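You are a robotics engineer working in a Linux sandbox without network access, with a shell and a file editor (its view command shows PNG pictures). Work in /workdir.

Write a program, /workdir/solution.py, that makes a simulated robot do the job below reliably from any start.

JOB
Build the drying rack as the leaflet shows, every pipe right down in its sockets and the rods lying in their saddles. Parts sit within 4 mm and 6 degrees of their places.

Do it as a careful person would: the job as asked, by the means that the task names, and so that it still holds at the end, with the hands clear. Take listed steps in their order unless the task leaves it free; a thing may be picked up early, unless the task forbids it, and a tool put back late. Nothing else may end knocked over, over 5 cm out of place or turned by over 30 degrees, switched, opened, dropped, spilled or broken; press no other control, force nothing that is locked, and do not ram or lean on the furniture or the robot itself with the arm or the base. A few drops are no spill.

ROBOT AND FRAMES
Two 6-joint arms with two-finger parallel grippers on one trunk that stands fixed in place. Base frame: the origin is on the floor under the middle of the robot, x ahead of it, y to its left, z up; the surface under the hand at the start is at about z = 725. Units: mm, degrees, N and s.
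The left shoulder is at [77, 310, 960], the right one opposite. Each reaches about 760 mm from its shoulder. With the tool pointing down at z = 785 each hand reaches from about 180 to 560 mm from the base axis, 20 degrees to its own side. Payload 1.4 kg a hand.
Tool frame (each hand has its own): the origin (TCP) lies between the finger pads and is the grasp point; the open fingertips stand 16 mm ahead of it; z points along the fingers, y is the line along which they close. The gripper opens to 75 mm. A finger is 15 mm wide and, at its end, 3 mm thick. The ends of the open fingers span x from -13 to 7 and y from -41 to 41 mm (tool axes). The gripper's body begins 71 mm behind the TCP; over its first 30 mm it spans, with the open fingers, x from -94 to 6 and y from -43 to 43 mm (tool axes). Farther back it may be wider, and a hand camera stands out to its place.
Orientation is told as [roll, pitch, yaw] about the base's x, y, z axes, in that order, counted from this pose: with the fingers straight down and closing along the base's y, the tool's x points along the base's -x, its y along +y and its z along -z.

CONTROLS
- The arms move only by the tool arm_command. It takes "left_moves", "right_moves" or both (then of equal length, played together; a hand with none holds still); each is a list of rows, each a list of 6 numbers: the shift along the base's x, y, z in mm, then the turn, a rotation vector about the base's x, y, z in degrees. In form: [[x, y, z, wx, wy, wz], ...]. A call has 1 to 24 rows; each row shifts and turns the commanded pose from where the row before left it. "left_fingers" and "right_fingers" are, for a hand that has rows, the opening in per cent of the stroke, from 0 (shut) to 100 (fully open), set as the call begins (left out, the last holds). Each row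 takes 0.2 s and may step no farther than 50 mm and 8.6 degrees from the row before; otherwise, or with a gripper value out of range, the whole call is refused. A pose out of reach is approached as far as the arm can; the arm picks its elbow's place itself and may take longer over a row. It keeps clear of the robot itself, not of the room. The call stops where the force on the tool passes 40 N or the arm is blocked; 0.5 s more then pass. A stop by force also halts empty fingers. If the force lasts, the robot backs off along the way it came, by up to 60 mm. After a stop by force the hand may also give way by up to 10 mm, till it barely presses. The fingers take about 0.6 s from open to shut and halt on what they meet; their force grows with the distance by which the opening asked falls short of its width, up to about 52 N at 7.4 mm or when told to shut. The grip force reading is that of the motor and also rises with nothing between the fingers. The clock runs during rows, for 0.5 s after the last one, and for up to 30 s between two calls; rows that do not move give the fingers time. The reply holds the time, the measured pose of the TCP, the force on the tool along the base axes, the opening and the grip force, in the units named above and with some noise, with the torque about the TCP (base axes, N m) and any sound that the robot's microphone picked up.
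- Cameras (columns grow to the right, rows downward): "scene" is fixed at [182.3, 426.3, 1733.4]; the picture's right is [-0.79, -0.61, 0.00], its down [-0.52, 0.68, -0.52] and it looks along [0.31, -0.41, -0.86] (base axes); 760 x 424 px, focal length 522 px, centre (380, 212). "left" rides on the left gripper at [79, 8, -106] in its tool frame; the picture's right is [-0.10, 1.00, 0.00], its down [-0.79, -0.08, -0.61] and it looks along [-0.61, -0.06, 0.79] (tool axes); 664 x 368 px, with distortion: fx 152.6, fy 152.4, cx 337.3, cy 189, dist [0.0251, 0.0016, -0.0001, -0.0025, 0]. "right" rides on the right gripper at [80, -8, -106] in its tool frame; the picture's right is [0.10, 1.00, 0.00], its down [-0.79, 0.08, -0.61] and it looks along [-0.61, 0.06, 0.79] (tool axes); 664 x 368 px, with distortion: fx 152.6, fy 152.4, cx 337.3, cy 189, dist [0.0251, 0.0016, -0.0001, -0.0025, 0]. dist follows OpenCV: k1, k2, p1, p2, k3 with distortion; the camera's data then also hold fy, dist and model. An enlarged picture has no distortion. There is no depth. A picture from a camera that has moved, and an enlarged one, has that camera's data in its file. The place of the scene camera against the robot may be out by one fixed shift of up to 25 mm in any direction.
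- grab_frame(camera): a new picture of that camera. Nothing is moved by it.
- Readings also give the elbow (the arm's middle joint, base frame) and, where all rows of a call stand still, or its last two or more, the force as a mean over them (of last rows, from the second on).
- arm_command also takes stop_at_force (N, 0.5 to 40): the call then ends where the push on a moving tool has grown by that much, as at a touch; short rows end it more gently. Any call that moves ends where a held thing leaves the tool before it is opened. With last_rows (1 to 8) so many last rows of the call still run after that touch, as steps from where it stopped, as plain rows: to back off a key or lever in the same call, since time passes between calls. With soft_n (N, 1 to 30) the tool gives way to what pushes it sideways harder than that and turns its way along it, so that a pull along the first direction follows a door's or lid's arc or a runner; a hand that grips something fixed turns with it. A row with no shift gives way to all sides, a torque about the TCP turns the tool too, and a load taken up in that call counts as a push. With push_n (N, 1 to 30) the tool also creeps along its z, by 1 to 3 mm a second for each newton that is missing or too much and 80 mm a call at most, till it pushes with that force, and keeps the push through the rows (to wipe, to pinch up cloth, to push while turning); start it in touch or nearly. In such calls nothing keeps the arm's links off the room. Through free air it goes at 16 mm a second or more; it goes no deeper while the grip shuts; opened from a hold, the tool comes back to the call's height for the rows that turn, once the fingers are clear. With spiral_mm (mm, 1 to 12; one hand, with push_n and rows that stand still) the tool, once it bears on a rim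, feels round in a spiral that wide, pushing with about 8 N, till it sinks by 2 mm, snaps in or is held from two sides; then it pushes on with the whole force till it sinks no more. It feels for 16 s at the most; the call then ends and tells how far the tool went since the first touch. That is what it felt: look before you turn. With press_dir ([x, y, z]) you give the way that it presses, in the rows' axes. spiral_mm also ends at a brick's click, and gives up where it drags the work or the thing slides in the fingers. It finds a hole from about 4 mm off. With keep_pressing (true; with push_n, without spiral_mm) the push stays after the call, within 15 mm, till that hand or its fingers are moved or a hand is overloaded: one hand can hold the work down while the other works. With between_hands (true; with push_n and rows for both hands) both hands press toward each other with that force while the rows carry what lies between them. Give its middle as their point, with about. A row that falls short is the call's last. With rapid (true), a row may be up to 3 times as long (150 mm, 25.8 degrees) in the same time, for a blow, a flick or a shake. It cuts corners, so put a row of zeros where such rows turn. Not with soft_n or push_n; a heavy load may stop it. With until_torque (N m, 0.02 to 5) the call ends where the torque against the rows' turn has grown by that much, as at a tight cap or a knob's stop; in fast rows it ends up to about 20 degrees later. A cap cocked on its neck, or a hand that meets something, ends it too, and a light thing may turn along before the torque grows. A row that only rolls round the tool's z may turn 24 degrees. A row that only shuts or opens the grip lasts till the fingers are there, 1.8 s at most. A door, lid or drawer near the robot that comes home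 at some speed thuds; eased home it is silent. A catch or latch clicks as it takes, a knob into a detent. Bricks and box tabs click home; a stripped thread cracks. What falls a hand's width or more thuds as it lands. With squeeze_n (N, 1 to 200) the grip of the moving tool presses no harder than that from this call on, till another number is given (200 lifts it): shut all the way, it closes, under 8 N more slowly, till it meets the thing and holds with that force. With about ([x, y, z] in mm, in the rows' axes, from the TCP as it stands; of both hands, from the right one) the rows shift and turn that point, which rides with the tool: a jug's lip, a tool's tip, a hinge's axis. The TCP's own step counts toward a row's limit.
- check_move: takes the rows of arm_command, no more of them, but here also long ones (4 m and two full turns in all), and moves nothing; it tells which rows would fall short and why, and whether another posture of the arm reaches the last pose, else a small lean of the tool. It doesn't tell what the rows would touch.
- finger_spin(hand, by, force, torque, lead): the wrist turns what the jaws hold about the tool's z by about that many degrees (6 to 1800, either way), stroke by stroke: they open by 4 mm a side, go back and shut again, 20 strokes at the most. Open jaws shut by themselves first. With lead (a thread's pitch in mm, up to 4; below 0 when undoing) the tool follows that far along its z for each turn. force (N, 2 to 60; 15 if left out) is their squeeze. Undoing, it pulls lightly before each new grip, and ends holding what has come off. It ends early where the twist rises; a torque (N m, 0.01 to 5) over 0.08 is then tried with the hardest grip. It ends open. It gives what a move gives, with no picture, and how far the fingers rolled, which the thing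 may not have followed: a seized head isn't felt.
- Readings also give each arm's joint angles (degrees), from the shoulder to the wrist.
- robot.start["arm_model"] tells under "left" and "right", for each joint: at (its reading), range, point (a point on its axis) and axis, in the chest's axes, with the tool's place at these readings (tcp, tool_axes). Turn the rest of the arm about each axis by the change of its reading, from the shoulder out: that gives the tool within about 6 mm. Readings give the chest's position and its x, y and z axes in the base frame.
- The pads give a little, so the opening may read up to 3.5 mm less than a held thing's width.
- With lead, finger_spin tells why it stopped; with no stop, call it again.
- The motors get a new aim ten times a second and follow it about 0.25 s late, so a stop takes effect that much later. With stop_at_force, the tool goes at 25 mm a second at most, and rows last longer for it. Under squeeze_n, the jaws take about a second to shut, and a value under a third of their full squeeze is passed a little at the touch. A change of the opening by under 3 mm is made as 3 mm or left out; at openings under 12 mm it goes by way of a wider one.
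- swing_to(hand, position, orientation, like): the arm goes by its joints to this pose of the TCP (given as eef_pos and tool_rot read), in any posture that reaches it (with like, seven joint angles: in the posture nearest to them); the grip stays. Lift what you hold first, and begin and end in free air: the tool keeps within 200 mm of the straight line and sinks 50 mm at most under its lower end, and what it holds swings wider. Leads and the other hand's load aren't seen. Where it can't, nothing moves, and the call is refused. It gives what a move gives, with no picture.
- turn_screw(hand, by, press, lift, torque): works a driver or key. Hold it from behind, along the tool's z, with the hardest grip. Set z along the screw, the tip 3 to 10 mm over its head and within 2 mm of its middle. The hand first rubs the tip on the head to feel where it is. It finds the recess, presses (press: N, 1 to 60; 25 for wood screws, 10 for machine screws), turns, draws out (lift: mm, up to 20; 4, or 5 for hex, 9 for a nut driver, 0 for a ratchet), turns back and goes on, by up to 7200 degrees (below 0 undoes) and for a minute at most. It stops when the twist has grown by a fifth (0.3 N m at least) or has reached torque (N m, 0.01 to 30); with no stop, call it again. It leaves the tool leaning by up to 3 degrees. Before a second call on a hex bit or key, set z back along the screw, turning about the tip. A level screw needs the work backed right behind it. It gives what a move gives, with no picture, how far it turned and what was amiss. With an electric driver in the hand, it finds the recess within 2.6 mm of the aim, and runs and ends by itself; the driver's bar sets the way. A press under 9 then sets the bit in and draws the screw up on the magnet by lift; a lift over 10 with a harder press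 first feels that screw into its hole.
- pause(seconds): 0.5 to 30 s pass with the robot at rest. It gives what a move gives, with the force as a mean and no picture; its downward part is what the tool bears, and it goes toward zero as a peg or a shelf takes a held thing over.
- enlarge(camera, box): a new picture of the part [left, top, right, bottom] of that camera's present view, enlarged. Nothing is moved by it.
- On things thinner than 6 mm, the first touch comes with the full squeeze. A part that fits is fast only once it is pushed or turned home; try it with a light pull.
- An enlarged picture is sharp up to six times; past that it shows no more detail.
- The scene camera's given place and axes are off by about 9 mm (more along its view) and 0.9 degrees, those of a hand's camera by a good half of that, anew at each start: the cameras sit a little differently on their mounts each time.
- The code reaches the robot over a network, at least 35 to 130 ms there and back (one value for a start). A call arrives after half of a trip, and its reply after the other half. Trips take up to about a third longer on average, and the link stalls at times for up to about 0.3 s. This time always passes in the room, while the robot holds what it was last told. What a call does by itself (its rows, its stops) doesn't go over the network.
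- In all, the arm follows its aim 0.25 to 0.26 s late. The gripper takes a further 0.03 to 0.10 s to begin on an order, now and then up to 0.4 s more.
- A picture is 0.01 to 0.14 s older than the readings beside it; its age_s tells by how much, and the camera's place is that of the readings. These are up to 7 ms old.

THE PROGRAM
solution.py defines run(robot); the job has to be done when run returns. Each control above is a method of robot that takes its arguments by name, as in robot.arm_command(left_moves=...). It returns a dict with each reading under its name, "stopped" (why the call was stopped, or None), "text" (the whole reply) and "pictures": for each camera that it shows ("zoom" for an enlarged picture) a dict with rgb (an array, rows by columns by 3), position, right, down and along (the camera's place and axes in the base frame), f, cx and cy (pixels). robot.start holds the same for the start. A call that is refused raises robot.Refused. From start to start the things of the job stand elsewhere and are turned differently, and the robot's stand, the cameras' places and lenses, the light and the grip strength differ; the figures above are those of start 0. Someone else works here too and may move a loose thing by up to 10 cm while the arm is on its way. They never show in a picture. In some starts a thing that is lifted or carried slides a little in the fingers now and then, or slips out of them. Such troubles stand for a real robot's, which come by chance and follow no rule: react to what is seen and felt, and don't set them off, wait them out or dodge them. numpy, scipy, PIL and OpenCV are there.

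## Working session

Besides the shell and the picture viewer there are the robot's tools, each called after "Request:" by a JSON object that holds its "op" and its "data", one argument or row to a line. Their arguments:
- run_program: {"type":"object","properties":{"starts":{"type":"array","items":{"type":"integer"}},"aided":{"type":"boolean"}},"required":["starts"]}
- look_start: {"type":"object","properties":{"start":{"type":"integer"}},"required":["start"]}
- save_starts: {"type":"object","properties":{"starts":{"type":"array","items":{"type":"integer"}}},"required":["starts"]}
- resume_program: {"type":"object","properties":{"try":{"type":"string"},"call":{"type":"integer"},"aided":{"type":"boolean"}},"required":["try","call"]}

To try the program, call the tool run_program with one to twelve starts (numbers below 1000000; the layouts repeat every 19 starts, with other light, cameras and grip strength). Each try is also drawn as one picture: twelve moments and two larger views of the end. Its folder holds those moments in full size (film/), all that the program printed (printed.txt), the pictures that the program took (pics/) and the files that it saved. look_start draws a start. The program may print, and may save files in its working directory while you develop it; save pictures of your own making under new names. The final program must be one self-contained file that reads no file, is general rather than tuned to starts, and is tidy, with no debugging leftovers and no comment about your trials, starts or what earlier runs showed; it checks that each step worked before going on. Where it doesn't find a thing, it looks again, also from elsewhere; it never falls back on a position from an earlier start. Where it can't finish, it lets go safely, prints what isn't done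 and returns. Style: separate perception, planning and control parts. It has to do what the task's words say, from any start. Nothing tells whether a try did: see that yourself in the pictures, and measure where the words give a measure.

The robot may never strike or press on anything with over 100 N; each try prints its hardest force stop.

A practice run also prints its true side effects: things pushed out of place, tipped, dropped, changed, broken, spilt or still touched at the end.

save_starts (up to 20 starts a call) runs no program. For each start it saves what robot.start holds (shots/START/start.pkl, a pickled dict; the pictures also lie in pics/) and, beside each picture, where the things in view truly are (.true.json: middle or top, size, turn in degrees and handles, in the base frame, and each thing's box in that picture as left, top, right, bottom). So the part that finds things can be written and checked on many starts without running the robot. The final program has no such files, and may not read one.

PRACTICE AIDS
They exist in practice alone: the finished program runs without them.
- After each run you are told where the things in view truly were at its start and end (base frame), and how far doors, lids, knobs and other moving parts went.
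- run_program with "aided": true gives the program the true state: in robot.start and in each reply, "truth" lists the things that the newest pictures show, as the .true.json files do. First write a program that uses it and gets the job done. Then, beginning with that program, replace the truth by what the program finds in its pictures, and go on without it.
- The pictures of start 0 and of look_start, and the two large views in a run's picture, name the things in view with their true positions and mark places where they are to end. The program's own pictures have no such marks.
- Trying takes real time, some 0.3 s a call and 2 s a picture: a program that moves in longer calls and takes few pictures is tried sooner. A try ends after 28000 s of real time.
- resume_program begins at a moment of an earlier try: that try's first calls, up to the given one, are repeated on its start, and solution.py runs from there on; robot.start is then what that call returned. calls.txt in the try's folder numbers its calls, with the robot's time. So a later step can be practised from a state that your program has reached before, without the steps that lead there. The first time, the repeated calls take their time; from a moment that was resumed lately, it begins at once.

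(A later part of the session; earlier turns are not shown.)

```bash
cd /workdir && ls && wc -l src/*.py && cat build.sh
```

```text
__pycache__
bak
build.sh
pics
runs
shots
solution.py
src
start0
tmp
    99 src/a_geom.py
   179 src/b_shapes.py
   170 src/c_parts.py
    81 src/d_kin.py
   300 src/e_vision.py
   246 src/f_world.py
   221 src/g_eyes.py
   340 src/i_plan.py
   144 src/j_control.py
   392 src/k_job.py
  2172 total
#!/bin/bash
# build.sh [extra files]: concatenates the parts into solution.py
cd /workdir; cat src/[a-y]_*.py "$@" > solution.py; python3 -m py_compile solution.py && wc -l solution.py
```

```bash
cd /workdir && cat src/a_geom.py src/b_shapes.py src/c_parts.py
```

```text
import collections
import copy
import functools
import itertools

import numpy as np
import cv2
from scipy.spatial import ConvexHull

cv2.setNumThreads(1)

# ======================================================================================
# Geometry.  Poses are 4x4 matrices, lengths mm, angles radians unless a name says deg.
# ======================================================================================

DEG = np.pi / 180
EX, EY, EZ = np.eye(3)


def unit(v):
    return v / np.maximum(np.linalg.norm(v, axis=-1, keepdims=True), 1e-12)


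def rot(v):
    """Rotation matrix of a rotation vector."""
    return cv2.Rodrigues(np.asarray(v, float))[0]


def rotvec(R):
    """Rotation vector of a rotation matrix."""
    v = 0.5 * np.array([R[2, 1] - R[1, 2], R[0, 2] - R[2, 0], R[1, 0] - R[0, 1]])
    s, c = np.linalg.norm(v), 0.5 * (np.trace(R) - 1)
    if s < 1e-4 and c < 0:
        return cv2.Rodrigues(np.ascontiguousarray(R))[0].ravel()
    return v * (np.arctan2(s, c) / s) if s > 1e-9 else v


def pose(p=(0, 0, 0), R=None):
    T = np.eye(4)
    T[:3, 3] = p
    if R is not None:
        T[:3, :3] = R
    return T


def flat_pose(x, y, z, yaw):
    return pose((x, y, z), rot(EZ * yaw))


def yaw_of(T):
    return np.arctan2(T[1, 0], T[0, 0])


def inv(T):
    return pose(-T[:3, :3].T @ T[:3, 3], T[:3, :3].T)


def apply(T, P):
    return np.asarray(P) @ T[:3, :3].T + T[:3, 3]


def shifted(T, d):
    return pose(T[:3, 3] + d, T[:3, :3])


def nudged(T, x):
    """T shifted by x[:3] and turned about its own origin by x[3:], both in the outer axes."""
    return pose(T[:3, 3] + x[:3], rot(x[3:]) @ T[:3, :3])


def difference(A, B):
    """The nudge that takes B to A."""
    return np.r_[A[:3, 3] - B[:3, 3], rotvec(A[:3, :3] @ B[:3, :3].T)]


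def blend(A, B, t):
    return nudged(A, difference(B, A) * t)


def orthonormal(M):
    U, _, V = np.linalg.svd(M)
    return U @ V


def cross(a, b):
    return np.stack([a[..., 1] * b[..., 2] - a[..., 2] * b[..., 1], a[..., 2] * b[..., 0] - a[..., 0] * b[..., 2],
                     a[..., 0] * b[..., 1] - a[..., 1] * b[..., 0]], -1)


def turn_between(a, b):
    """The smallest rotation vector that takes direction a to direction b."""
    v = cross(unit(a), unit(b))
    return unit(v) * np.arctan2(np.linalg.norm(v), unit(a) @ unit(b))


def wrap(angle, period=2 * np.pi):
    return (angle + period / 2) % period - period / 2


# ======================================================================================
# Shapes: solids that give their visible edges, hide what lies behind them, and tell distances.
# An edge sample is a row [point, tangent, direction into the solid's face, bright]; bright is 1 if that
# side is the brighter, and 2 if besides it darkens toward the edge, which then seems to lie further in.
# ======================================================================================

def line_samples(a, b, inward, bright, step):
    n = max(int(np.linalg.norm(b - a) / step), 1)
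    t = (np.arange(n)[:, None] + 0.5) / n
    return np.hstack([a + t * (b - a), np.tile(np.r_[unit(b - a), inward, bright], (n, 1))])


def ring_samples(centre, u, v, radius, bright, step, sign=1):
    n = int(np.clip(2 * np.pi * radius / step, 12, 90))
    t = np.arange(n)[:, None] * (2 * np.pi / n)
    out = np.cos(t) * u + np.sin(t) * v
    return np.hstack([centre + radius * out, np.cos(t) * v - np.sin(t) * u, -sign * out, np.full((n, 1), bright)])


class Tube:
    """A cylinder from a to b. ends names the outer rims to be seen, bores gives the bore radius at each end."""

    def __init__(self, a, b, radius, ends=(True, True), bores=(0, 0), sides=True, bright=0):
        self.a, self.b, self.radius, self.bright = np.array(a, float), np.array(b, float), radius, bright
        self.ends, self.bores, self.sides = ends, bores, sides
        self.length = np.linalg.norm(self.b - self.a)
        self.axis = (self.b - self.a) / self.length
        self.u = unit(cross(self.axis, EX if abs(self.axis[0]) < 0.9 else EY))
        self.v = cross(self.axis, self.u)
        side = radius * np.hypot(self.u, self.v)
        self.low, self.high = np.minimum(self.a, self.b) - side, np.maximum(self.a, self.b) + side

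    def edges(self, eye, step):
        out = []
        height = (eye - self.a) @ self.axis
        radial = eye - self.a - height * self.axis
        far = np.linalg.norm(radial)
        if self.sides and far > self.radius * 1.05:
            c = self.radius / far
            for s in (-1, 1):
                n = c * radial / far + s * np.sqrt(1 - c * c) * cross(self.axis, radial / far)
                out.append(line_samples(self.a + self.radius * n, self.b + self.radius * n, -n, self.bright, step))
        for centre, seen, bore, facing in zip((self.a, self.b), self.ends, self.bores,
                                              (height < -3, height > self.length + 3)):
            if seen:
                ring = ring_samples(centre, self.u, self.v, self.radius, self.bright, step)
                out.append(ring if facing else ring[((eye - ring[:, :3]) * ring[:, 6:9]).sum(1) < 0])
            if bore and facing:
                out.append(ring_samples(centre, self.u, self.v, bore, 1, step, -1))
        return out

    def hides(self, eye, P, margin):
        o, d = eye - self.a, P - eye
        oh, dh = o @ self.axis, d @ self.axis
        dh = np.where(np.abs(dh) < 1e-9, 1e-9, dh)
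        t0, t1 = (-margin - oh) / dh, (self.length + margin - oh) / dh
        A = np.maximum((d * d).sum(1) - dh * dh, 1e-9)
        B = d @ o - oh * dh
        disc = B * B - A * (o @ o - oh * oh - (self.radius + margin) ** 2)
        root = np.sqrt(np.maximum(disc, 0))
        enter = np.maximum(np.maximum(np.minimum(t0, t1), (-B - root) / A), 0)
        leave = np.minimum(np.minimum(np.maximum(t0, t1), (-B + root) / A), 1)
        return (disc > 0) & (enter < leave)

    def distance(self, P):
        h = (P - self.a) @ self.axis
        r = np.linalg.norm(P - self.a - h[:, None] * self.axis, axis=1) - self.radius
        h = np.abs(h - self.length / 2) - self.length / 2
        return np.hypot(np.maximum(r, 0), np.maximum(h, 0)) + np.minimum(np.maximum(r, h), 0)


class Box:
    """An axis-parallel box; of its edges only those of the top face are used, if seen is set."""

    def __init__(self, low, high, seen=True):
        self.low, self.high, self.seen = np.array(low, float), np.array(high, float), seen

    def edges(self, eye, step):
        if not self.seen:
            return []
        (x0, y0, _), (x1, y1, z) = self.low, self.high
        corners = np.array([[x0, y0, z], [x1, y0, z], [x1, y1, z], [x0, y1, z]])
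        return [line_samples(corners[i], corners[(i + 1) % 4], inward, 0, step * (3 if x1 - x0 > 50 else 1))
                for i, inward in enumerate((EY, -EX, -EY, EX))]

    def hides(self, eye, P, margin):
        d = P - eye
        d = np.where(np.abs(d) < 1e-9, 1e-9, d)
        t0, t1 = (self.low - margin - eye) / d, (self.high + margin - eye) / d
        return np.maximum(np.minimum(t0, t1).max(1), 0) < np.minimum(np.maximum(t0, t1).min(1), 1)

    def distance(self, P):
        d = np.maximum(self.low - P, P - self.high)
        return np.linalg.norm(np.maximum(d, 0), axis=1) + np.minimum(d.max(1), 0)


class Ball:
    def __init__(self, centre, radius):
        self.centre, self.radius = np.array(centre, float), radius
        self.low, self.high = self.centre - radius, self.centre + radius

    def edges(self, eye, step):
        far = np.linalg.norm(eye - self.centre)
        w = (eye - self.centre) / far
        u = unit(cross(w, np.array([0.3, 0.9, 0.1])))
        c = min(self.radius / far, 0.99)
        middle, radius = self.centre + w * self.radius * c, self.radius * np.sqrt(1 - c * c)
        return [ring_samples(middle, u, cross(w, u), radius, 0, step)]

    def hides(self, eye, P, margin):
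        d = P - eye
        t = np.clip(d @ (self.centre - eye) / (d * d).sum(1), 0, 1)
        return np.linalg.norm(eye + t[:, None] * d - self.centre, axis=1) < self.radius + margin

    def distance(self, P):
        return np.linalg.norm(P - self.centre, axis=1) - self.radius


class Hull:
    """The convex hull of some points; it has no edges of its own."""

    def __init__(self, points):
        self.planes = np.unique(ConvexHull(points).equations.round(6), axis=0)
        self.low, self.high = np.min(points, 0), np.max(points, 0)

    def edges(self, eye, step):
        return []

    def hides(self, eye, P, margin):
        along = (P - eye) @ self.planes[:, :3].T
        along = np.where(np.abs(along) < 1e-9, 1e-9, along)
        t = (margin - self.planes[:, 3] - self.planes[:, :3] @ eye) / along
        return np.where(along < 0, t, 0).max(1) < np.where(along > 0, t, 1).min(1).clip(max=1)

    def distance(self, P):
        return (P @ self.planes[:, :3].T + self.planes[:, 3]).max(1)


class Outline:
    """A chain of edges round something dark that lies toward the point inside; it has no body."""

    def __init__(self, points, inside):
        self.points, self.inside = np.array(points, float), np.array(inside, float)
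        self.low, self.high = self.points.min(0), self.points.max(0)

    def edges(self, eye, step):
        return [line_samples(a, b, unit((a + b) / 2 - self.inside), 1, step)
                for a, b in zip(self.points, self.points[1:])]

    def hides(self, eye, P, margin):
        return np.zeros(len(P), bool)


class Shape:
    """A set of solids in one frame, within the box from low to high."""

    def __init__(self, *solids):
        self.solids = solids
        self.low, self.high = np.min([s.low for s in solids], 0), np.max([s.high for s in solids], 0)
        self.corners = np.array(np.meshgrid(*zip(self.low, self.high))).reshape(3, -1).T
        self.box = Box(self.low, self.high)

    def hides(self, eye, P, margin=-0.4):
        hidden = self.box.hides(eye, P, margin)
        if hidden.any():
            hidden[hidden] = np.any([s.hides(eye, P[hidden], margin) for s in self.solids], axis=0)
        return hidden

    def edges(self, eye, step):
        rows = [e for s in self.solids for e in s.edges(eye, step)]
        if not rows:
            return np.zeros((0, 10))
        rows = np.vstack(rows)
        return rows[~self.hides(eye, rows[:, :3])]

    def distance(self, P):
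        return np.min([s.distance(P) for s in self.solids], axis=0)


# ======================================================================================
# The kit and the gripper.  Every loose part has its origin in its middle and z along the
# cylinder by which it is gripped; a rail's x points up, toward its saddles.
# ======================================================================================

TABLE = 725.0
BOARD = 20.0                      # thickness of the base board, on which the long pipes bottom out
SOCKET = 20.0                     # depth of every socket
CORNER_X, CORNER_Y = 120.0, 80.0  # the base's sockets, from its middle
PIPE_R, BORE_R, HUB_R, ROD_R, CAP_R = 10.65, 7.7, 14.58, 7.0, 10.4
RAIL_AXIS = 22.0                  # height of a rail's bar over its feet
SADDLE_Y, SADDLE_UP = 40.0, 21.0  # a seated rod's axis, from the middle of a rail's bar
LEVEL = pose(R=np.array([EZ, EY, -EX]).T)   # lays a part's z along x, with its own x up


# Colours, as ranges of the brightness against the picture's white and of the logarithm of red over blue.
WHITE, GREY = ((0.55, 9), (-0.45, 0.45)), ((0.05, 0.7), (-0.8, 0.4))
WOOD, TEAL = ((0.2, 9), (0.35, 9)), ((0, 9), (-9, 0))


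class Rest:
    """A stable pose over the table, and the turn about the vertical after which it repeats. It is bare if the part
    lies on the table itself; holder is the shape of what else holds it so, if that comes with the part."""

    def __init__(self, T, period, bare=True, holder=None):
        self.T, self.period, self.bare, self.holder = T, period, bare, holder


class Kind:
    """A sort of part. colours are those of its middle and of any end caps; its first rest is the one in which the kit is
    laid out; spots are the places along z to grip it at, and twins the turns after which it looks the same."""

    def __init__(self, name, shape, colours, radius, half, rests, spots, spins):
        self.name, self.shape, self.colours, self.radius, self.half = name, shape, colours, radius, half
        self.rests, self.spots, self.spins = rests, spots, spins
        self.twins = np.array([pose(R=rot(EZ * spin * DEG) @ rot(EX * flip)) for flip in (0, np.pi)
                               for spin in (range(0, 360, 10) if spins else [0])])
        tubes = [s for s in shape.solids if isinstance(s, Tube)]
        self.balls = np.array([(*p, s.radius, 10) for s in tubes for p in np.linspace(s.a, s.b, int(s.length / 14) + 2)])


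def pipe_kind(name, length, colour):
    h = length / 2
    shape = Shape(Tube((0, 0, -h), (0, 0, h), PIPE_R, bores=(BORE_R, BORE_R), bright=colour is WHITE))
    rests = [Rest(pose((0, 0, h + 12)), 0, False), Rest(pose((0, 0, h)), 0), Rest(shifted(LEVEL, EZ * PIPE_R), np.pi)]
    return Kind(name, shape, [colour], PIPE_R, h, rests, (h - 14, h - 22, h - 32, 0), True)


def rail_kind(name, tee):
    solids = [Tube((0, 0, -53.3), (0, 0, 53.3), PIPE_R, (False, False), bright=tee)]
    for s in (-1, 1):
        z = s * CORNER_Y
        solids.append(Tube((0, 0, z), (0, 0, s * 53.3), 13.25, (False, True), bright=tee))
        if tee:
            solids.append(Tube((-RAIL_AXIS, 0, z), (RAIL_AXIS, 0, z), HUB_R, bores=(11, 11), bright=1))
        else:
            solids += [Tube((-RAIL_AXIS, 0, z), (0, 0, z), HUB_R, (True, False), (11, 0)), Ball((0, 0, z), 15)]
        for wall in (s * SADDLE_Y - 11.1, s * SADDLE_Y + 8.7):
            solids.append(Box((11, -7.3, wall), (28, 7.3, wall + 2.4)))
    on_side = shifted(LEVEL @ pose(R=rot(EZ * np.pi / 2)), EZ * HUB_R)
    rests = [Rest(shifted(LEVEL, EZ * RAIL_AXIS), np.pi), Rest(on_side, 2 * np.pi)]
    return Kind(name, Shape(*solids), [WHITE if tee else GREY], PIPE_R, CORNER_Y + HUB_R, rests, (0, 15), False)


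def rod_kind():
    solids = [Tube((0, 0, -131), (0, 0, 131), ROD_R, (False, False), bright=2)]
    for s in (-1, 1):
        solids += [Tube((0, 0, s * 131), (0, 0, s * 138.5), CAP_R),
                   Tube((0, 0, s * 138.5), (0, 0, s * 142), 7.6, (False, True), sides=False)]
    cradle = Shape(Box((-23, -22, -76), (-16, 22, 76)), *[Box((-23, -22, z - 7), (2, 22, z + 7)) for z in (-62, 62)])
    rests = [Rest(shifted(LEVEL, EZ * 23), np.pi, False, cradle), Rest(shifted(LEVEL, EZ * CAP_R), np.pi)]
    return Kind("rod", Shape(*solids), [WOOD, TEAL], ROD_R, 142.0, rests, (0, 20, 35, 90), True)


def base_shape():
    solids = [Box((-149.2, -109.2, 0), (149.2, 109.2, BOARD))]
    for x in (-CORNER_X, CORNER_X):
        for y in (-CORNER_Y, CORNER_Y):
            solids += [Tube((x, y, BOARD), (x, y, 23.3), 25.05, (False, True), sides=False, bright=1),
                       Tube((x, y, 23.3), (x, y, BOARD + SOCKET), HUB_R, (False, True), (0, 10.8), bright=1)]
    return Shape(*solids)


LONG, SHORT = pipe_kind("long pipe", 115, WHITE), pipe_kind("short pipe", 85, GREY)
TEE, ELBOW, ROD = rail_kind("tee rail", 1), rail_kind("elbow rail", 0), rod_kind()
KIT = {LONG: 4, SHORT: 4, TEE: 2, ELBOW: 2, ROD: 4}
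BASE = base_shape()
# The block on whose pegs the pipes come: each pipe's kind and pose, the block alone, and the block with them all.
PEGS = [(kind, pose((x, y, 12 + kind.half))) for kind, xs in ((LONG, (30, 90)), (SHORT, (-90, -30)))
        for x in xs for y in (-28, 28)]
BLOCK = Shape(Box((-114.7, -49.7, 0), (114.7, 49.7, 12)))
FULL_BLOCK = Shape(*BLOCK.solids, *[Tube(T[:3, 3] - EZ * kind.half, T[:3, 3] + EZ * kind.half, PIPE_R, bores=(0, BORE_R),
                                         bright=kind is LONG) for kind, T in PEGS])
TRUNK = Shape(Box((-200, -400, 0), (125, 400, 930)))
# Kept out of: the low wall by the table's right end, and the leaning leaflet and the stores behind the kit.
WALL = Shape(Box((-400, -400, 0), (1200, 0, 1180)))
BACK = Shape(Hull([(x, y, TABLE + z) for x, z in ((0, 0), (170, 260), (500, 260), (500, 0)) for y in (-900, 900)]))
WORK_AREA = np.array([(150, -700), (800, 700)])

STROKE = 75.0


def finger_outline(width):
    """The fingers' silhouette as the hand's own camera sees it, in the tool frame."""
    corners = [(-40.7, 0, -30), (-24.2, 0, -3), (-7.8, 0, 17.9), (4.7, 0, 17.9), (4.7, 2.5, 17.9), (5.5, 7, -11),
               (5.5, 21.1, -45)]
    return Shape(*[Outline([(x, s * (width / 2 + y + 0.43), z) for x, y, z in corners], (0, s * (width / 2 + 3), -15))
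                   for s in (-1, 1)])


def gripper_shape(width, with_camera):
    """What of the gripper hides things from a camera."""
    tip = [(-8, 0, 18), (5, 0, 18), (5, 3, 18), (-29, 0, -11), (6, 0, -11), (6, 7, -11), (-29, 7, -11)]
    root = tip[3:] + [(6, 0, -72), (6, 27, -58), (6, 27, -72), (-62, 0, -72), (-62, 27, -72)]
    solids = [Hull([(x, s * (width / 2 + y), z) for x, y, z in piece]) for s in (-1, 1) for piece in (tip, root)]
    solids += [Box((-94, -45, -101), (6, 45, -63)), Tube((-43, 0, -100), (-43, 0, -200), 33)]
    return Shape(*solids, *[Ball((86, 0, -115), 22), Tube((0, 0, -120), (80, 0, -120), 8)] * with_camera)


def arm_shape(joints):
    """The links between the joints' points."""
    return Shape(*[Tube(a, b, 34) for a, b in zip(joints[1:4], joints[2:5])], *[Ball(p, 46) for p in joints[1:5]])


def gripper_balls(width, side):
    """Balls [x, y, z, radius, room wanted] that fill the fingers, the body and the camera, in the tool frame."""
    rows = [(16, (-6.5, -1.5, 3.5), 1.8), (8, (-13, -5, 3), 2.3), (-2, (-21, -9, 2.5), 3.0), (-14, (-27, -13, 1), 4.3),
            (-30, (-33, -17, -2), 7.5), (-50, (-42, -24, -6), 11.5)]
    balls = [(x, s * (width / 2 + r), z, r, 2.5 + r / 2) for z, xs, r in rows for x in xs for s in (-1, 1)]
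    balls += [(x, y, -84, 19, 12) for x in (-76, -44, -12) for y in (-27, 0, 27)]
    balls += [(x, y, z, 8, 12) for x in (-87, -1) for y in (-38, 38) for z in (-74, -94)]
    balls += [(-43, 0, z, 36, 12) for z in (-125, -160, -195)]
    lens = 8 if side == "left" else -8
    balls += [(86, lens, -115, 19, 10), (60, lens * 0.7, -120, 9, 10), (38, lens * 0.4, -122, 9, 10), (16, 0, -125, 9, 10)]
    return np.array(balls, float)


class Place:
    """Where a part belongs, in the base's frame: its pose, the points at which it enters what carries it,
    the places of those carriers (None is the base), and how deep it goes in."""

    def __init__(self, kind, T, mouths, carriers, depth):
        self.kind, self.T, self.mouths, self.carriers, self.depth = kind, T, np.array(mouths, float), carriers, depth
        self.part, self.home = None, T

    def holds(self, T):
        """Whether a part at T sits in this place, as nearly as a picture can tell."""
        miss = difference(T, self.home)
        tilt = turn_between(T[:3, 2], self.home[:3, 2]) if self.kind.spins else miss[3:]
        return bool(np.abs(miss[:3]).max() < 4.5 and np.linalg.norm(tilt) < 5 * DEG)


def rack_steps():
    """The leaflet's steps, each a list of places."""
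    xs, ys = (-CORNER_X, CORNER_X), (-CORNER_Y, CORNER_Y)
    steps, floor, rails = [], BOARD, {x: None for x in xs}
    for pipe, rail in ((LONG, TEE), (SHORT, ELBOW)):
        top = floor + 2 * pipe.half
        bar = top - SOCKET + RAIL_AXIS
        pipes = {(x, y): Place(pipe, pose((x, y, floor + pipe.half)), [(x, y, floor + SOCKET)], [rails[x]], SOCKET)
                 for x in xs for y in ys}
        rails = {x: Place(rail, flat_pose(x, 0, bar, np.pi / 2) @ LEVEL, [(x, y, top) for y in ys],
                          [pipes[x, y] for y in ys], SOCKET) for x in xs}
        rods = [Place(ROD, shifted(LEVEL, (0, y, bar + SADDLE_UP)), [(x, y, bar + 28) for x in xs], list(rails.values()), 14)
                for y in (-SADDLE_Y, SADDLE_Y)]
        steps += [list(pipes.values()), list(rails.values()), rods]
        floor = bar + RAIL_AXIS - SOCKET
    return steps
```

```bash
cd /workdir && cat src/d_kin.py src/e_vision.py
```

```text
# ======================================================================================
# Kinematics of one arm, from the model that the robot gives.
# ======================================================================================

TOOL_DOWN = np.diag([-1.0, 1.0, -1.0])


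def read_pose(reply, side):
    roll, pitch, yaw = np.array(reply[side + "_tool_rot"]) * DEG
    return pose(reply[side + "_eef_pos"], rot(EZ * yaw) @ rot(EY * pitch) @ rot(EX * roll) @ TOOL_DOWN)


def spun(v, axis, angle):
    """Vectors v turned about unit axes by an array of angles."""
    c, s = np.cos(angle)[..., None], np.sin(angle)[..., None]
    return v * c + cross(axis + 0 * c, v + 0 * c) * s + axis * (axis * v).sum(-1, keepdims=True) * (1 - c)


def angle_about(a, b, axis):
    """The turn about axis that takes a toward b."""
    a, b = a - axis * (a * axis).sum(-1, keepdims=True), b - axis * (b * axis).sum(-1, keepdims=True)
    a, b = np.broadcast_arrays(a, b)
    return np.arctan2((cross(a, b) * axis).sum(-1), (a * b).sum(-1))


class Kinematics:
    """A base joint, three parallel joints, and two wrist joints whose axes cross."""

    def __init__(self, start, side):
        model = start["arm_model"][side]
        chest = pose(start["chest position"], np.array(start["chest axes"]).T)
        self.used = np.flatnonzero(np.linalg.norm(model["axis"], axis=1) > 0.5)
        self.q0, self.limits = np.array(model["at"])[self.used] * DEG, np.array(model["range"])[self.used] * DEG
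        self.points = apply(chest, np.array(model["point"])[self.used])
        self.axes = unit(np.array(model["axis"])[self.used] @ chest[:3, :3].T)
        self.home = chest @ pose(model["tcp"], orthonormal(np.array(model["tool_axes"]).T))
        self.wrist = self.points[5] + self.axes[5] * ((self.points[4] - self.points[5]) @ self.axes[5])

    def chain(self, q):
        """The tool's pose, and each joint's axis and point."""
        T, axes, points = np.eye(4), np.zeros((6, 3)), np.zeros((6, 3))
        for i in range(6):
            axes[i], points[i] = T[:3, :3] @ self.axes[i], apply(T, self.points[i])
            R = rot(self.axes[i] * (q[i] - self.q0[i]))
            T = T @ pose(self.points[i] - R @ self.points[i], R)
        return T @ self.home, axes, points

    def tool(self, q):
        return self.chain(q)[0]

    def jacobian(self, q):
        T, axes, points = self.chain(q)
        return np.vstack([cross(axes, T[:3, 3] - points).T, axes.T])

    def solve_many(self, T):
        """Elbow-up joint angles for an array of tool poses, and by how many mm the arm could still stretch."""
        a, p, n = self.axes, self.points, self.axes[1]
        D = T @ inv(self.home)
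        R, wrist = D[..., :3, :3], D[..., :3, :3] @ self.wrist + D[..., :3, 3]
        d1 = angle_about(self.wrist - p[0], wrist - p[0], a[0])
        wrist, last, fifth = spun(wrist - p[0], a[0], -d1) + p[0], spun(R @ a[5], a[0], -d1), spun(R @ a[4], a[0], -d1)
        axis5 = unit(cross(n + 0 * last, last)) * np.sign(cross(n, a[5]) @ a[4])
        pitch = angle_about(a[4], axis5, n)
        d5, d6 = angle_about(a[5], spun(last, n, -pitch), a[4]), angle_about(axis5, fifth, last)
        reach = wrist - spun(self.wrist - p[3], n, pitch) - p[1]
        upper, fore = p[2] - p[1], p[3] - p[2]
        lu, lf, far = np.linalg.norm(upper), np.linalg.norm(fore), np.linalg.norm(reach, axis=-1)
        bend0 = angle_about(upper, fore, n)
        d3 = np.sign(bend0) * np.arccos(np.clip((far ** 2 - lu ** 2 - lf ** 2) / (2 * lu * lf), -1, 1)) - bend0
        d2 = angle_about(upper + spun(fore, n, d3), reach, n)
        q = self.q0 + np.stack([d1, d2, d3 * (a[2] @ n), (pitch - d2 - d3) * (a[3] @ n), d5, d6], -1)
        middle = self.limits.mean(1)
        return middle + wrap(q - middle), lu + lf - far

    def solve(self, T):
        q, stretch = self.solve_many(T)
        if stretch > 2:
            q = q + np.linalg.lstsq(self.jacobian(q), difference(T, self.tool(q)), rcond=1e-6)[0]
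        return q


# ======================================================================================
# Perception 1: fitting the edges of known shapes to a picture.
# ======================================================================================

class Picture:
    """An undistorted picture with its gradients, and per edge direction the distance to the nearest edge."""

    def __init__(self, data):
        self.rgb, self.f = data["rgb"], data["f"]
        self.centre = np.array([data["cx"], data["cy"]]) - 0.5
        self.read = camera_pose(data)
        self.size = np.array(self.rgb.shape[1::-1])
        self.level = level = (self.rgb.astype(np.float32) + 6) / np.float32(np.percentile(self.rgb[::4, ::4], 98) + 6)
        self.light = cv2.GaussianBlur(level * level, (0, 0), 1.0)
        self.gx, self.gy = gradients(self.light)
        self.tone = cv2.GaussianBlur(15 * np.sqrt(level), (0, 0), 1.0)

    def project(self, V):
        """Pixels of points given in the camera's frame."""
        return self.f * V[..., :2] / np.maximum(V[..., 2:], 5) + self.centre

    def edge_points(self):
        """The pixels on edges, and for each the angle of the direction in which the picture brightens."""
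        gx, gy = gradients(self.tone)
        xx, yy, xy = (gx * gx).sum(2), (gy * gy).sum(2), (gx * gy).sum(2)
        angle, size = 0.5 * np.arctan2(2 * xy, xx - yy), np.sqrt(xx + yy)
        angle += np.pi * (gx.sum(2) * np.cos(angle) + gy.sum(2) * np.sin(angle) < 0)
        dx, dy = [(400 * size * f(angle)).astype(np.int16) for f in (np.cos, np.sin)]
        floor = 400 * max(0.13, 3.2 * float(np.median(size[::3, ::3])))
        rows, cols = np.nonzero(cv2.Canny(dx, dy, floor, 1.6 * floor, L2gradient=True))
        return np.c_[cols, rows], angle[rows, cols]

    def maps(self):
        return edge_maps(*self.edge_points, self.size)

    def edge_distance(self, uv, normal_angle, bright):
        """Distance in pixels from each point to an edge of its direction; NaN outside the picture."""
        px = np.rint(uv).astype(int)
        u, v = np.clip(px[..., 0], 0, self.size[0] - 1), np.clip(px[..., 1], 0, self.size[1] - 1)
        distance = np.minimum(self.maps[map_index(normal_angle, bright), v, u] * np.float32(0.25),
                              self.maps[map_index(normal_angle, False), v, u] * np.float32(0.25) + 1)
        return np.where((u == px[..., 0]) & (v == px[..., 1]), distance, np.nan)

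    def nearest_edge(self, uv, normal, bright, reach):
        """Offset along the normal to the best edge within reach, and that edge's quality from 0 to 1."""
        k = np.arange(-reach - 3, reach + 3.1, 0.5)
        X = (uv[:, None] + k[None, :, None] * normal[:, None]).astype(np.float32)
        gx, gy, light = [cv2.remap(g, X[..., 0], X[..., 1], cv2.INTER_CUBIC, borderMode=cv2.BORDER_REPLICATE)
                         for g in (self.gx, self.gy, self.light)]
        nx, ny = normal[:, 0, None, None], normal[:, 1, None, None]
        across, sideways = gx * nx + gy * ny, np.linalg.norm(gx * ny - gy * nx, axis=2)
        size = np.linalg.norm(across, axis=2)
        here, before, after = size[:, 6:-6], size[:, 5:-7], size[:, 7:-5]
        shading = np.maximum((across[:, 6:-6] * (across[:, :-12] + across[:, 12:])).sum(2) / (2 * here + 1e-9), 0)
        contrast = np.maximum(here - shading, 0) * 3.75 / np.maximum(light[:, 6:-6].mean(2), 1e-3) ** 0.75
        peak = (here >= before) & (here > after) & (sideways[:, 6:-6] < 0.45 * here) & (contrast > 0.09)
        quality = peak * np.where((across[:, 6:-6].sum(2) > 0) | ~bright[:, None], 1, 0.6) * contrast / (contrast + 0.2)
        k = k[6:-6]
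        best = np.arange(len(uv)), (quality * np.exp(-0.5 * (k / (0.7 * reach)) ** 2)).argmax(1)
        bend = np.minimum(before[best] - 2 * here[best] + after[best], -1e-9)
        return k[best[1]] + np.clip(0.25 * (before[best] - after[best]) / bend, -0.5, 0.5), quality[best]


def edge_maps(pixels, angles, size):
    """Quarter pixels to the nearest edge. Maps 0..15: edges that brighten toward that direction; 16..23: either way."""
    maps = []
    for k in range(16):
        near = pixels[np.abs(wrap(angles - k * np.pi / 8)) < 20 * DEG]
        blank = np.ones(size[::-1], np.uint8)
        blank[near[:, 1], near[:, 0]] = 0
        maps.append(np.minimum(cv2.distanceTransform(blank, cv2.DIST_L2, 3) * 4, 255).astype(np.uint8))
    return np.array(maps + [np.minimum(maps[k], maps[k + 8]) for k in range(8)])


def map_index(normal_angle, bright):
    k = np.rint(normal_angle * 8 / np.pi).astype(int) % 16
    return np.where(bright, k, 16 + k % 8)


def gradients(image):
    return cv2.Sobel(image, -1, 1, 0, scale=0.125), cv2.Sobel(image, -1, 0, 1, scale=0.125)


def camera_pose(data):
    return pose(data["position"], orthonormal(np.array([data["right"], data["down"], data["along"]]).T))


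def spread(shift, turn_deg):
    """The square root of a covariance of nudges, from standard deviations (scalars or one per axis)."""
    s = np.r_[np.ones(3) * shift, np.ones(3) * turn_deg * DEG]
    return np.diag(s)[:, s > 0]


def about(root, lever):
    """The same spread where its turns go about a point at lever from the frame's origin."""
    return np.vstack([root[:3] - cross(root[3:].T, np.tile(lever, (root.shape[1], 1))).T, root[3:]])


def root_of(cov):
    values, vectors = np.linalg.eigh(cov)
    keep = values > 1e-11
    return vectors[:, keep] * np.sqrt(values[keep])


class Fit:
    """Finds the pose T of a shape in a picture's camera frame.

    guess and root are the prior: a pose and the square root of the covariance of its nudges. blockers lists
    (shape, pose in the camera's frame, margin). score tells what share of the count of visible edge samples was
    matched; weakest is that share among the edges along the shape's length or among the others, whichever is less.
    """

    def __init__(self, picture, shape, guess, root, blockers=()):
        self.picture, self.shape, self.guess, self.root, self.blockers = picture, shape, guess, root, blockers
        self.T, self.z, self.score, self.weakest, self.count = guess, np.zeros(root.shape[1]), 0.0, 0.0, 0
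        self.info, self.pull, self.share = np.zeros((6, 6)), np.zeros(6), 0.0

    def visible(self, rows, border):
        """Those rows whose points lie in the picture, widened by border, and behind no blocker."""
        uv = self.picture.project(rows[:, :3])
        rows = rows[(uv > -border).all(1) & (uv < self.picture.size - 1 + border).all(1) & (rows[:, 2] > 25)]
        for shape, W, margin in self.blockers:
            if len(rows):
                back = inv(W)
                rows = rows[~shape.hides(back[:3, 3], apply(back, rows[:, :3]), margin)]
        return rows

    def good(self, least=0.4):
        return self.count >= 25 and self.score >= least and self.weakest >= least / 2

    def coloured_like(self, kind):
        facing = unit(inv(self.T)[:3, 3] * (1, 1, 0))
        for colour, along, radius in zip(kind.colours, (np.linspace(0.05, 0.7, 10), np.linspace(0.945, 0.965, 3)),
                                         (kind.radius, CAP_R)):
            skin = apply(self.T, np.r_[-along, along][:, None] * EZ * kind.half + facing * radius)
            u, v = np.rint(self.picture.project(self.visible(skin, -1))).astype(int).T
            rgb = self.picture.level[v, u]
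            right = [(low < x) & (x < high) for x, (low, high) in zip((rgb.mean(1), np.log(rgb[:, 0] / rgb[:, 2])), colour)]
            if np.all(right, axis=0).sum() <= 0.6 * len(rgb):
                return False
        return True

    def samples(self, T, border=-3, spacing=5.0):
        """Visible edge samples: points from the shape's origin in camera axes, tangents, normals, brightness;
        and what share of all its samples they are."""
        pic, eye = self.picture, inv(T)[:3, 3]
        e = self.shape.edges(eye, np.clip(spacing * np.linalg.norm(eye) / pic.f, 1.5, 6))
        E = np.hstack([apply(T, e[:, :3]), e[:, 3:6] @ T[:3, :3].T, e[:, 6:9] @ T[:3, :3].T, e[:, 9:]])
        E = self.visible(E, border)
        uv = pic.project(E[:, :3])
        tangent = unit(pic.project(E[:, :3] + 0.1 * E[:, 3:6]) - uv)
        normal = np.c_[-tangent[:, 1], tangent[:, 0]]
        normal *= np.where(((pic.project(E[:, :3] + 0.1 * E[:, 6:9]) - uv) * normal).sum(1) < 0, -1, 1)[:, None]
        return E[:, :3] - T[:3, 3], E[:, 3:6], normal, E[:, 9], len(E) / max(len(e), 1)

    def refine(self, z, reaches):
        """Gauss-Newton on the distances to nearby edges, from the prior's coordinates z."""
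        pic = self.picture
        for reach in reaches:
            T = nudged(self.guess, self.root @ z)
            P, tangent, normal, bright, share = self.samples(T)
            if len(P) < 10:
                return dict(T=T, z=z, score=0.0, count=0, share=0.0)
            V = P + T[:3, 3]
            soft = np.where(bright > 1, 1.7, 1.0)
            gap, quality = pic.nearest_edge(pic.project(V) + normal * (soft[:, None] - 1), normal, bright > 0, reach)
            slope = np.c_[normal, -(normal * V[:, :2]).sum(1) / V[:, 2]] * (pic.f / V[:, 2:])
            full = np.hstack([slope, cross(P, slope)])
            J, step = full @ self.root, np.zeros(len(z))
            for width in reach * np.array([1.0, 0.7, 0.5, 0.45, 0.45]):
                weight = quality / (1 + ((gap - J @ step) / width / soft) ** 2) ** 2 / ((0.3 * reach + 0.6) * soft) ** 2
                step = np.linalg.solve(J.T @ (J * weight[:, None]) + np.eye(len(z)), J.T @ (weight * gap) - z)
            z = z + step
        hit = np.minimum(quality / 0.5, 1) * np.exp(-0.5 * ((gap - J @ step) / (0.8 * soft)) ** 2)
        along = np.abs(tangent @ T[:3, np.argmax(self.shape.high - self.shape.low)]) > 0.9
        weakest = min([hit.mean()] + [hit[group].mean() for group in (along, ~along) if group.sum() >= 12])
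        return dict(T=nudged(self.guess, self.root @ z), z=z, score=float(hit.mean()), weakest=weakest, count=len(hit),
                    share=share, info=full.T @ (full * weight[:, None]), pull=full.T @ (weight * (gap - J @ step)))

    def candidates(self, count):
        """Distinct well-matching values of z, by an annealed random search over the prior."""
        pic, rng = self.picture, np.random.default_rng(0)
        P, _, normal, bright, _ = self.samples(self.guess, border=25)
        if len(P) < 10:
            return []
        pick = rng.permutation(len(P))[:140]
        P, bright, angle = P[pick], bright[pick] > 0, np.arctan2(normal[pick, 1], normal[pick, 0])

        def pixels(Z):
            X = Z @ self.root.T
            turned = cross(X[:, None, 3:], P[None])
            return pic.project(P + turned + 0.5 * cross(X[:, None, 3:], turned) + self.guess[:3, 3] + X[:, None, :3])

        def cost(Z, width):
            d = pic.edge_distance(pixels(Z), angle, bright)
            miss = np.where(np.isnan(d), 0.7, np.minimum(d / width, 1)).mean(1)
            return miss + 0.003 * (Z * Z).sum(1)

        n = len(self.z)
        moves = (pixels(np.eye(n) * 0.1) - pixels(np.zeros((1, n)))).reshape(n, -1) * 10 / np.sqrt(len(P))
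        axes, sizes, _ = np.linalg.svd(moves, full_matrices=False)
        width = float(np.clip(sizes[0] / 3, 4, 30))
        Z = rng.normal(size=(int(np.clip(sizes[0] * 70, 300, 2500)), n)) * 1.3 * np.where(sizes > width, 1, 0.6) @ axes.T
        while True:
            Z = Z[np.argsort(cost(Z, width))]
            best = []
            while len(Z) and len(best) < 12:
                best.append(Z[0])
                Z = Z[np.linalg.norm((Z - Z[0]) @ axes * sizes, axis=1) > max(0.7 * width, 3)]
            Z = np.array(best)
            if width <= 2.5:
                return list(Z[:count])
            width = max(width * 0.7, 2.5)
            for scale in (0.5, 0.25):
                noise = rng.normal(size=(len(Z), 25, n)) * np.minimum(scale * width / np.maximum(sizes, 1e-6), 0.6)
                noise[:, 0] = 0
                tried = Z[:, None] + noise @ axes.T
                Z = tried[np.arange(len(Z)), cost(tried.reshape(-1, n), width).reshape(len(Z), -1).argmin(1)]

    def solve(self, enough=0.62):
        """Tries the guess first, and searches the whole prior if that does not fit well enough."""
        best = self.refine(self.z, (6, 4, 2.5, 2))
        if best["score"] < enough:
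            found = [best] + [self.refine(z, (4, 2.5)) for z in self.candidates(4)]
            most = max(f["count"] for f in found) + 1
            best = max(found, key=lambda f: f["score"] * (f["count"] / most) ** 0.3 - 0.002 * f["z"] @ f["z"])
            best = self.refine(best["z"], (3, 2, 2))
        self.__dict__.update(best)
        return self


@functools.cache
def template(shape, direction):
    """A sample of the edges that a shape shows toward a direction."""
    rows = shape.edges(unit(np.array(direction) + 0.01) * 600, 3.0)
    return rows[np.linspace(0, len(rows) - 1, int(np.clip(len(rows) / 4, 60, 140))).astype(int)]


class Sweep:
    """A picture's edges cast onto a level plane, over which a shape can be slid and turned cheaply."""

    PITCH, LOW, SIZE = 2.0, np.array([-120.0, -960.0]), np.array([640, 1000])

    def __init__(self, picture, camera, height, tolerance):
        self.picture, self.camera, self.height = picture, camera, height
        uv, angle = picture.edge_points
        normal = np.c_[np.cos(angle), np.sin(angle), 0 * angle] @ camera[:3, :3].T
        rays = np.c_[uv - picture.centre, np.full(len(uv), picture.f)] @ camera[:3, :3].T
        down = unit(rays)[:, 2] < -0.3
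        at, angle = self.cast(camera[:3, 3] + rays[down], cross(normal[down], camera[:3, 2]), normal[down])
        inside = (at >= 0).all(1) & (at < self.SIZE).all(1)
        self.miss = np.minimum(edge_maps(at[inside], angle[inside], self.SIZE) * np.float32(25 * self.PITCH / tolerance), 100)
        self.miss = self.miss.astype(np.uint8)
        self.miss[:, ~self.shown(np.stack(np.meshgrid(*map(np.arange, self.SIZE)), -1))] = 70

    def point(self, cell):
        xy = self.LOW + cell * self.PITCH
        return np.concatenate([xy, np.full(xy.shape[:-1] + (1,), self.height)], -1)

    def shown(self, cells):
        V = apply(inv(self.camera), self.point(cells))
        return (np.abs(self.picture.project(V) - self.picture.size / 2) < self.picture.size / 2 - 2).all(-1) & (V[..., 2] > 5)

    def cast(self, P, tangent, inward):
        """The cells behind edge points, as seen from the camera, and the angles of the edges' normals there."""
        eye = self.camera[:3, 3]
        at, along, across = [eye[:2] + (X - eye)[:, :2] * (self.height - eye[2]) / (X - eye)[:, 2:]
                             for X in (P, P + 0.1 * tangent, P + 0.1 * inward)]
        along, across = unit(along - at), across - at
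        across -= along * (along * across).sum(1, keepdims=True)
        return np.rint((at - self.LOW) / self.PITCH).astype(int), np.arctan2(across[:, 1], across[:, 0])

    def poses(self, shape, rest, period, area, count):
        """The best-matching distinct poses of a shape that is turned like rest and then by up to period about the
        vertical, with its origin in the area (low and high corner)."""
        extent = np.abs(apply(pose(R=rest[:3, :3]), shape.corners)).max(0)
        turns = [rot(EZ * yaw) @ rest[:3, :3] for yaw in np.arange(0, period + 1e-6, 8 / extent[:2].max())]
        half = int(np.clip(4 * (self.camera[2, 3] - self.height) / extent[2], 24, 70) / self.PITCH / 2) * 2
        slides = np.stack(np.meshgrid(*[np.arange(-half, half, 2)] * 2), -1).reshape(-1, 2)
        low, high = [(np.array(corner) - self.LOW) // self.PITCH for corner in area]
        found = []
        for cell in itertools.product(*[np.arange(a + half, b + half, 2 * half, dtype=int) for a, b in zip(low, high)]):
            if self.shown(cell + slides[::7]).any():
                centre, scores = self.point(np.array(cell)), []
                for R in turns:
                    E = template(shape, tuple(np.rint(unit((self.camera[:3, 3] - centre) @ R) * 5)))
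                    at, angle = self.cast(centre + E[:, :3] @ R.T, E[:, 3:6] @ R.T, E[:, 6:9] @ R.T)
                    index = (map_index(angle, E[:, 9] > 0) * self.SIZE[1] + at[:, 1]) * self.SIZE[0] + at[:, 0]
                    scores.append(self.miss.take(index[:, None] + slides @ (1, self.SIZE[0]), mode="clip").sum(0) / len(E))
                found.append(np.c_[np.min(scores, 0), self.point(cell + slides), np.argmin(scores, 0)])
        found, poses = np.vstack(found + [np.zeros((0, 5))]), []
        found = found[np.argsort(found[:, 0])]
        while len(found) and len(poses) < count and found[0, 0] < 62:
            poses.append(pose(found[0, 1:4], turns[int(found[0, 4])]))
            found = found[shape.box.distance(apply(inv(poses[-1]), found[:, 1:4]) * 1.5) > 6]
        return poses
```

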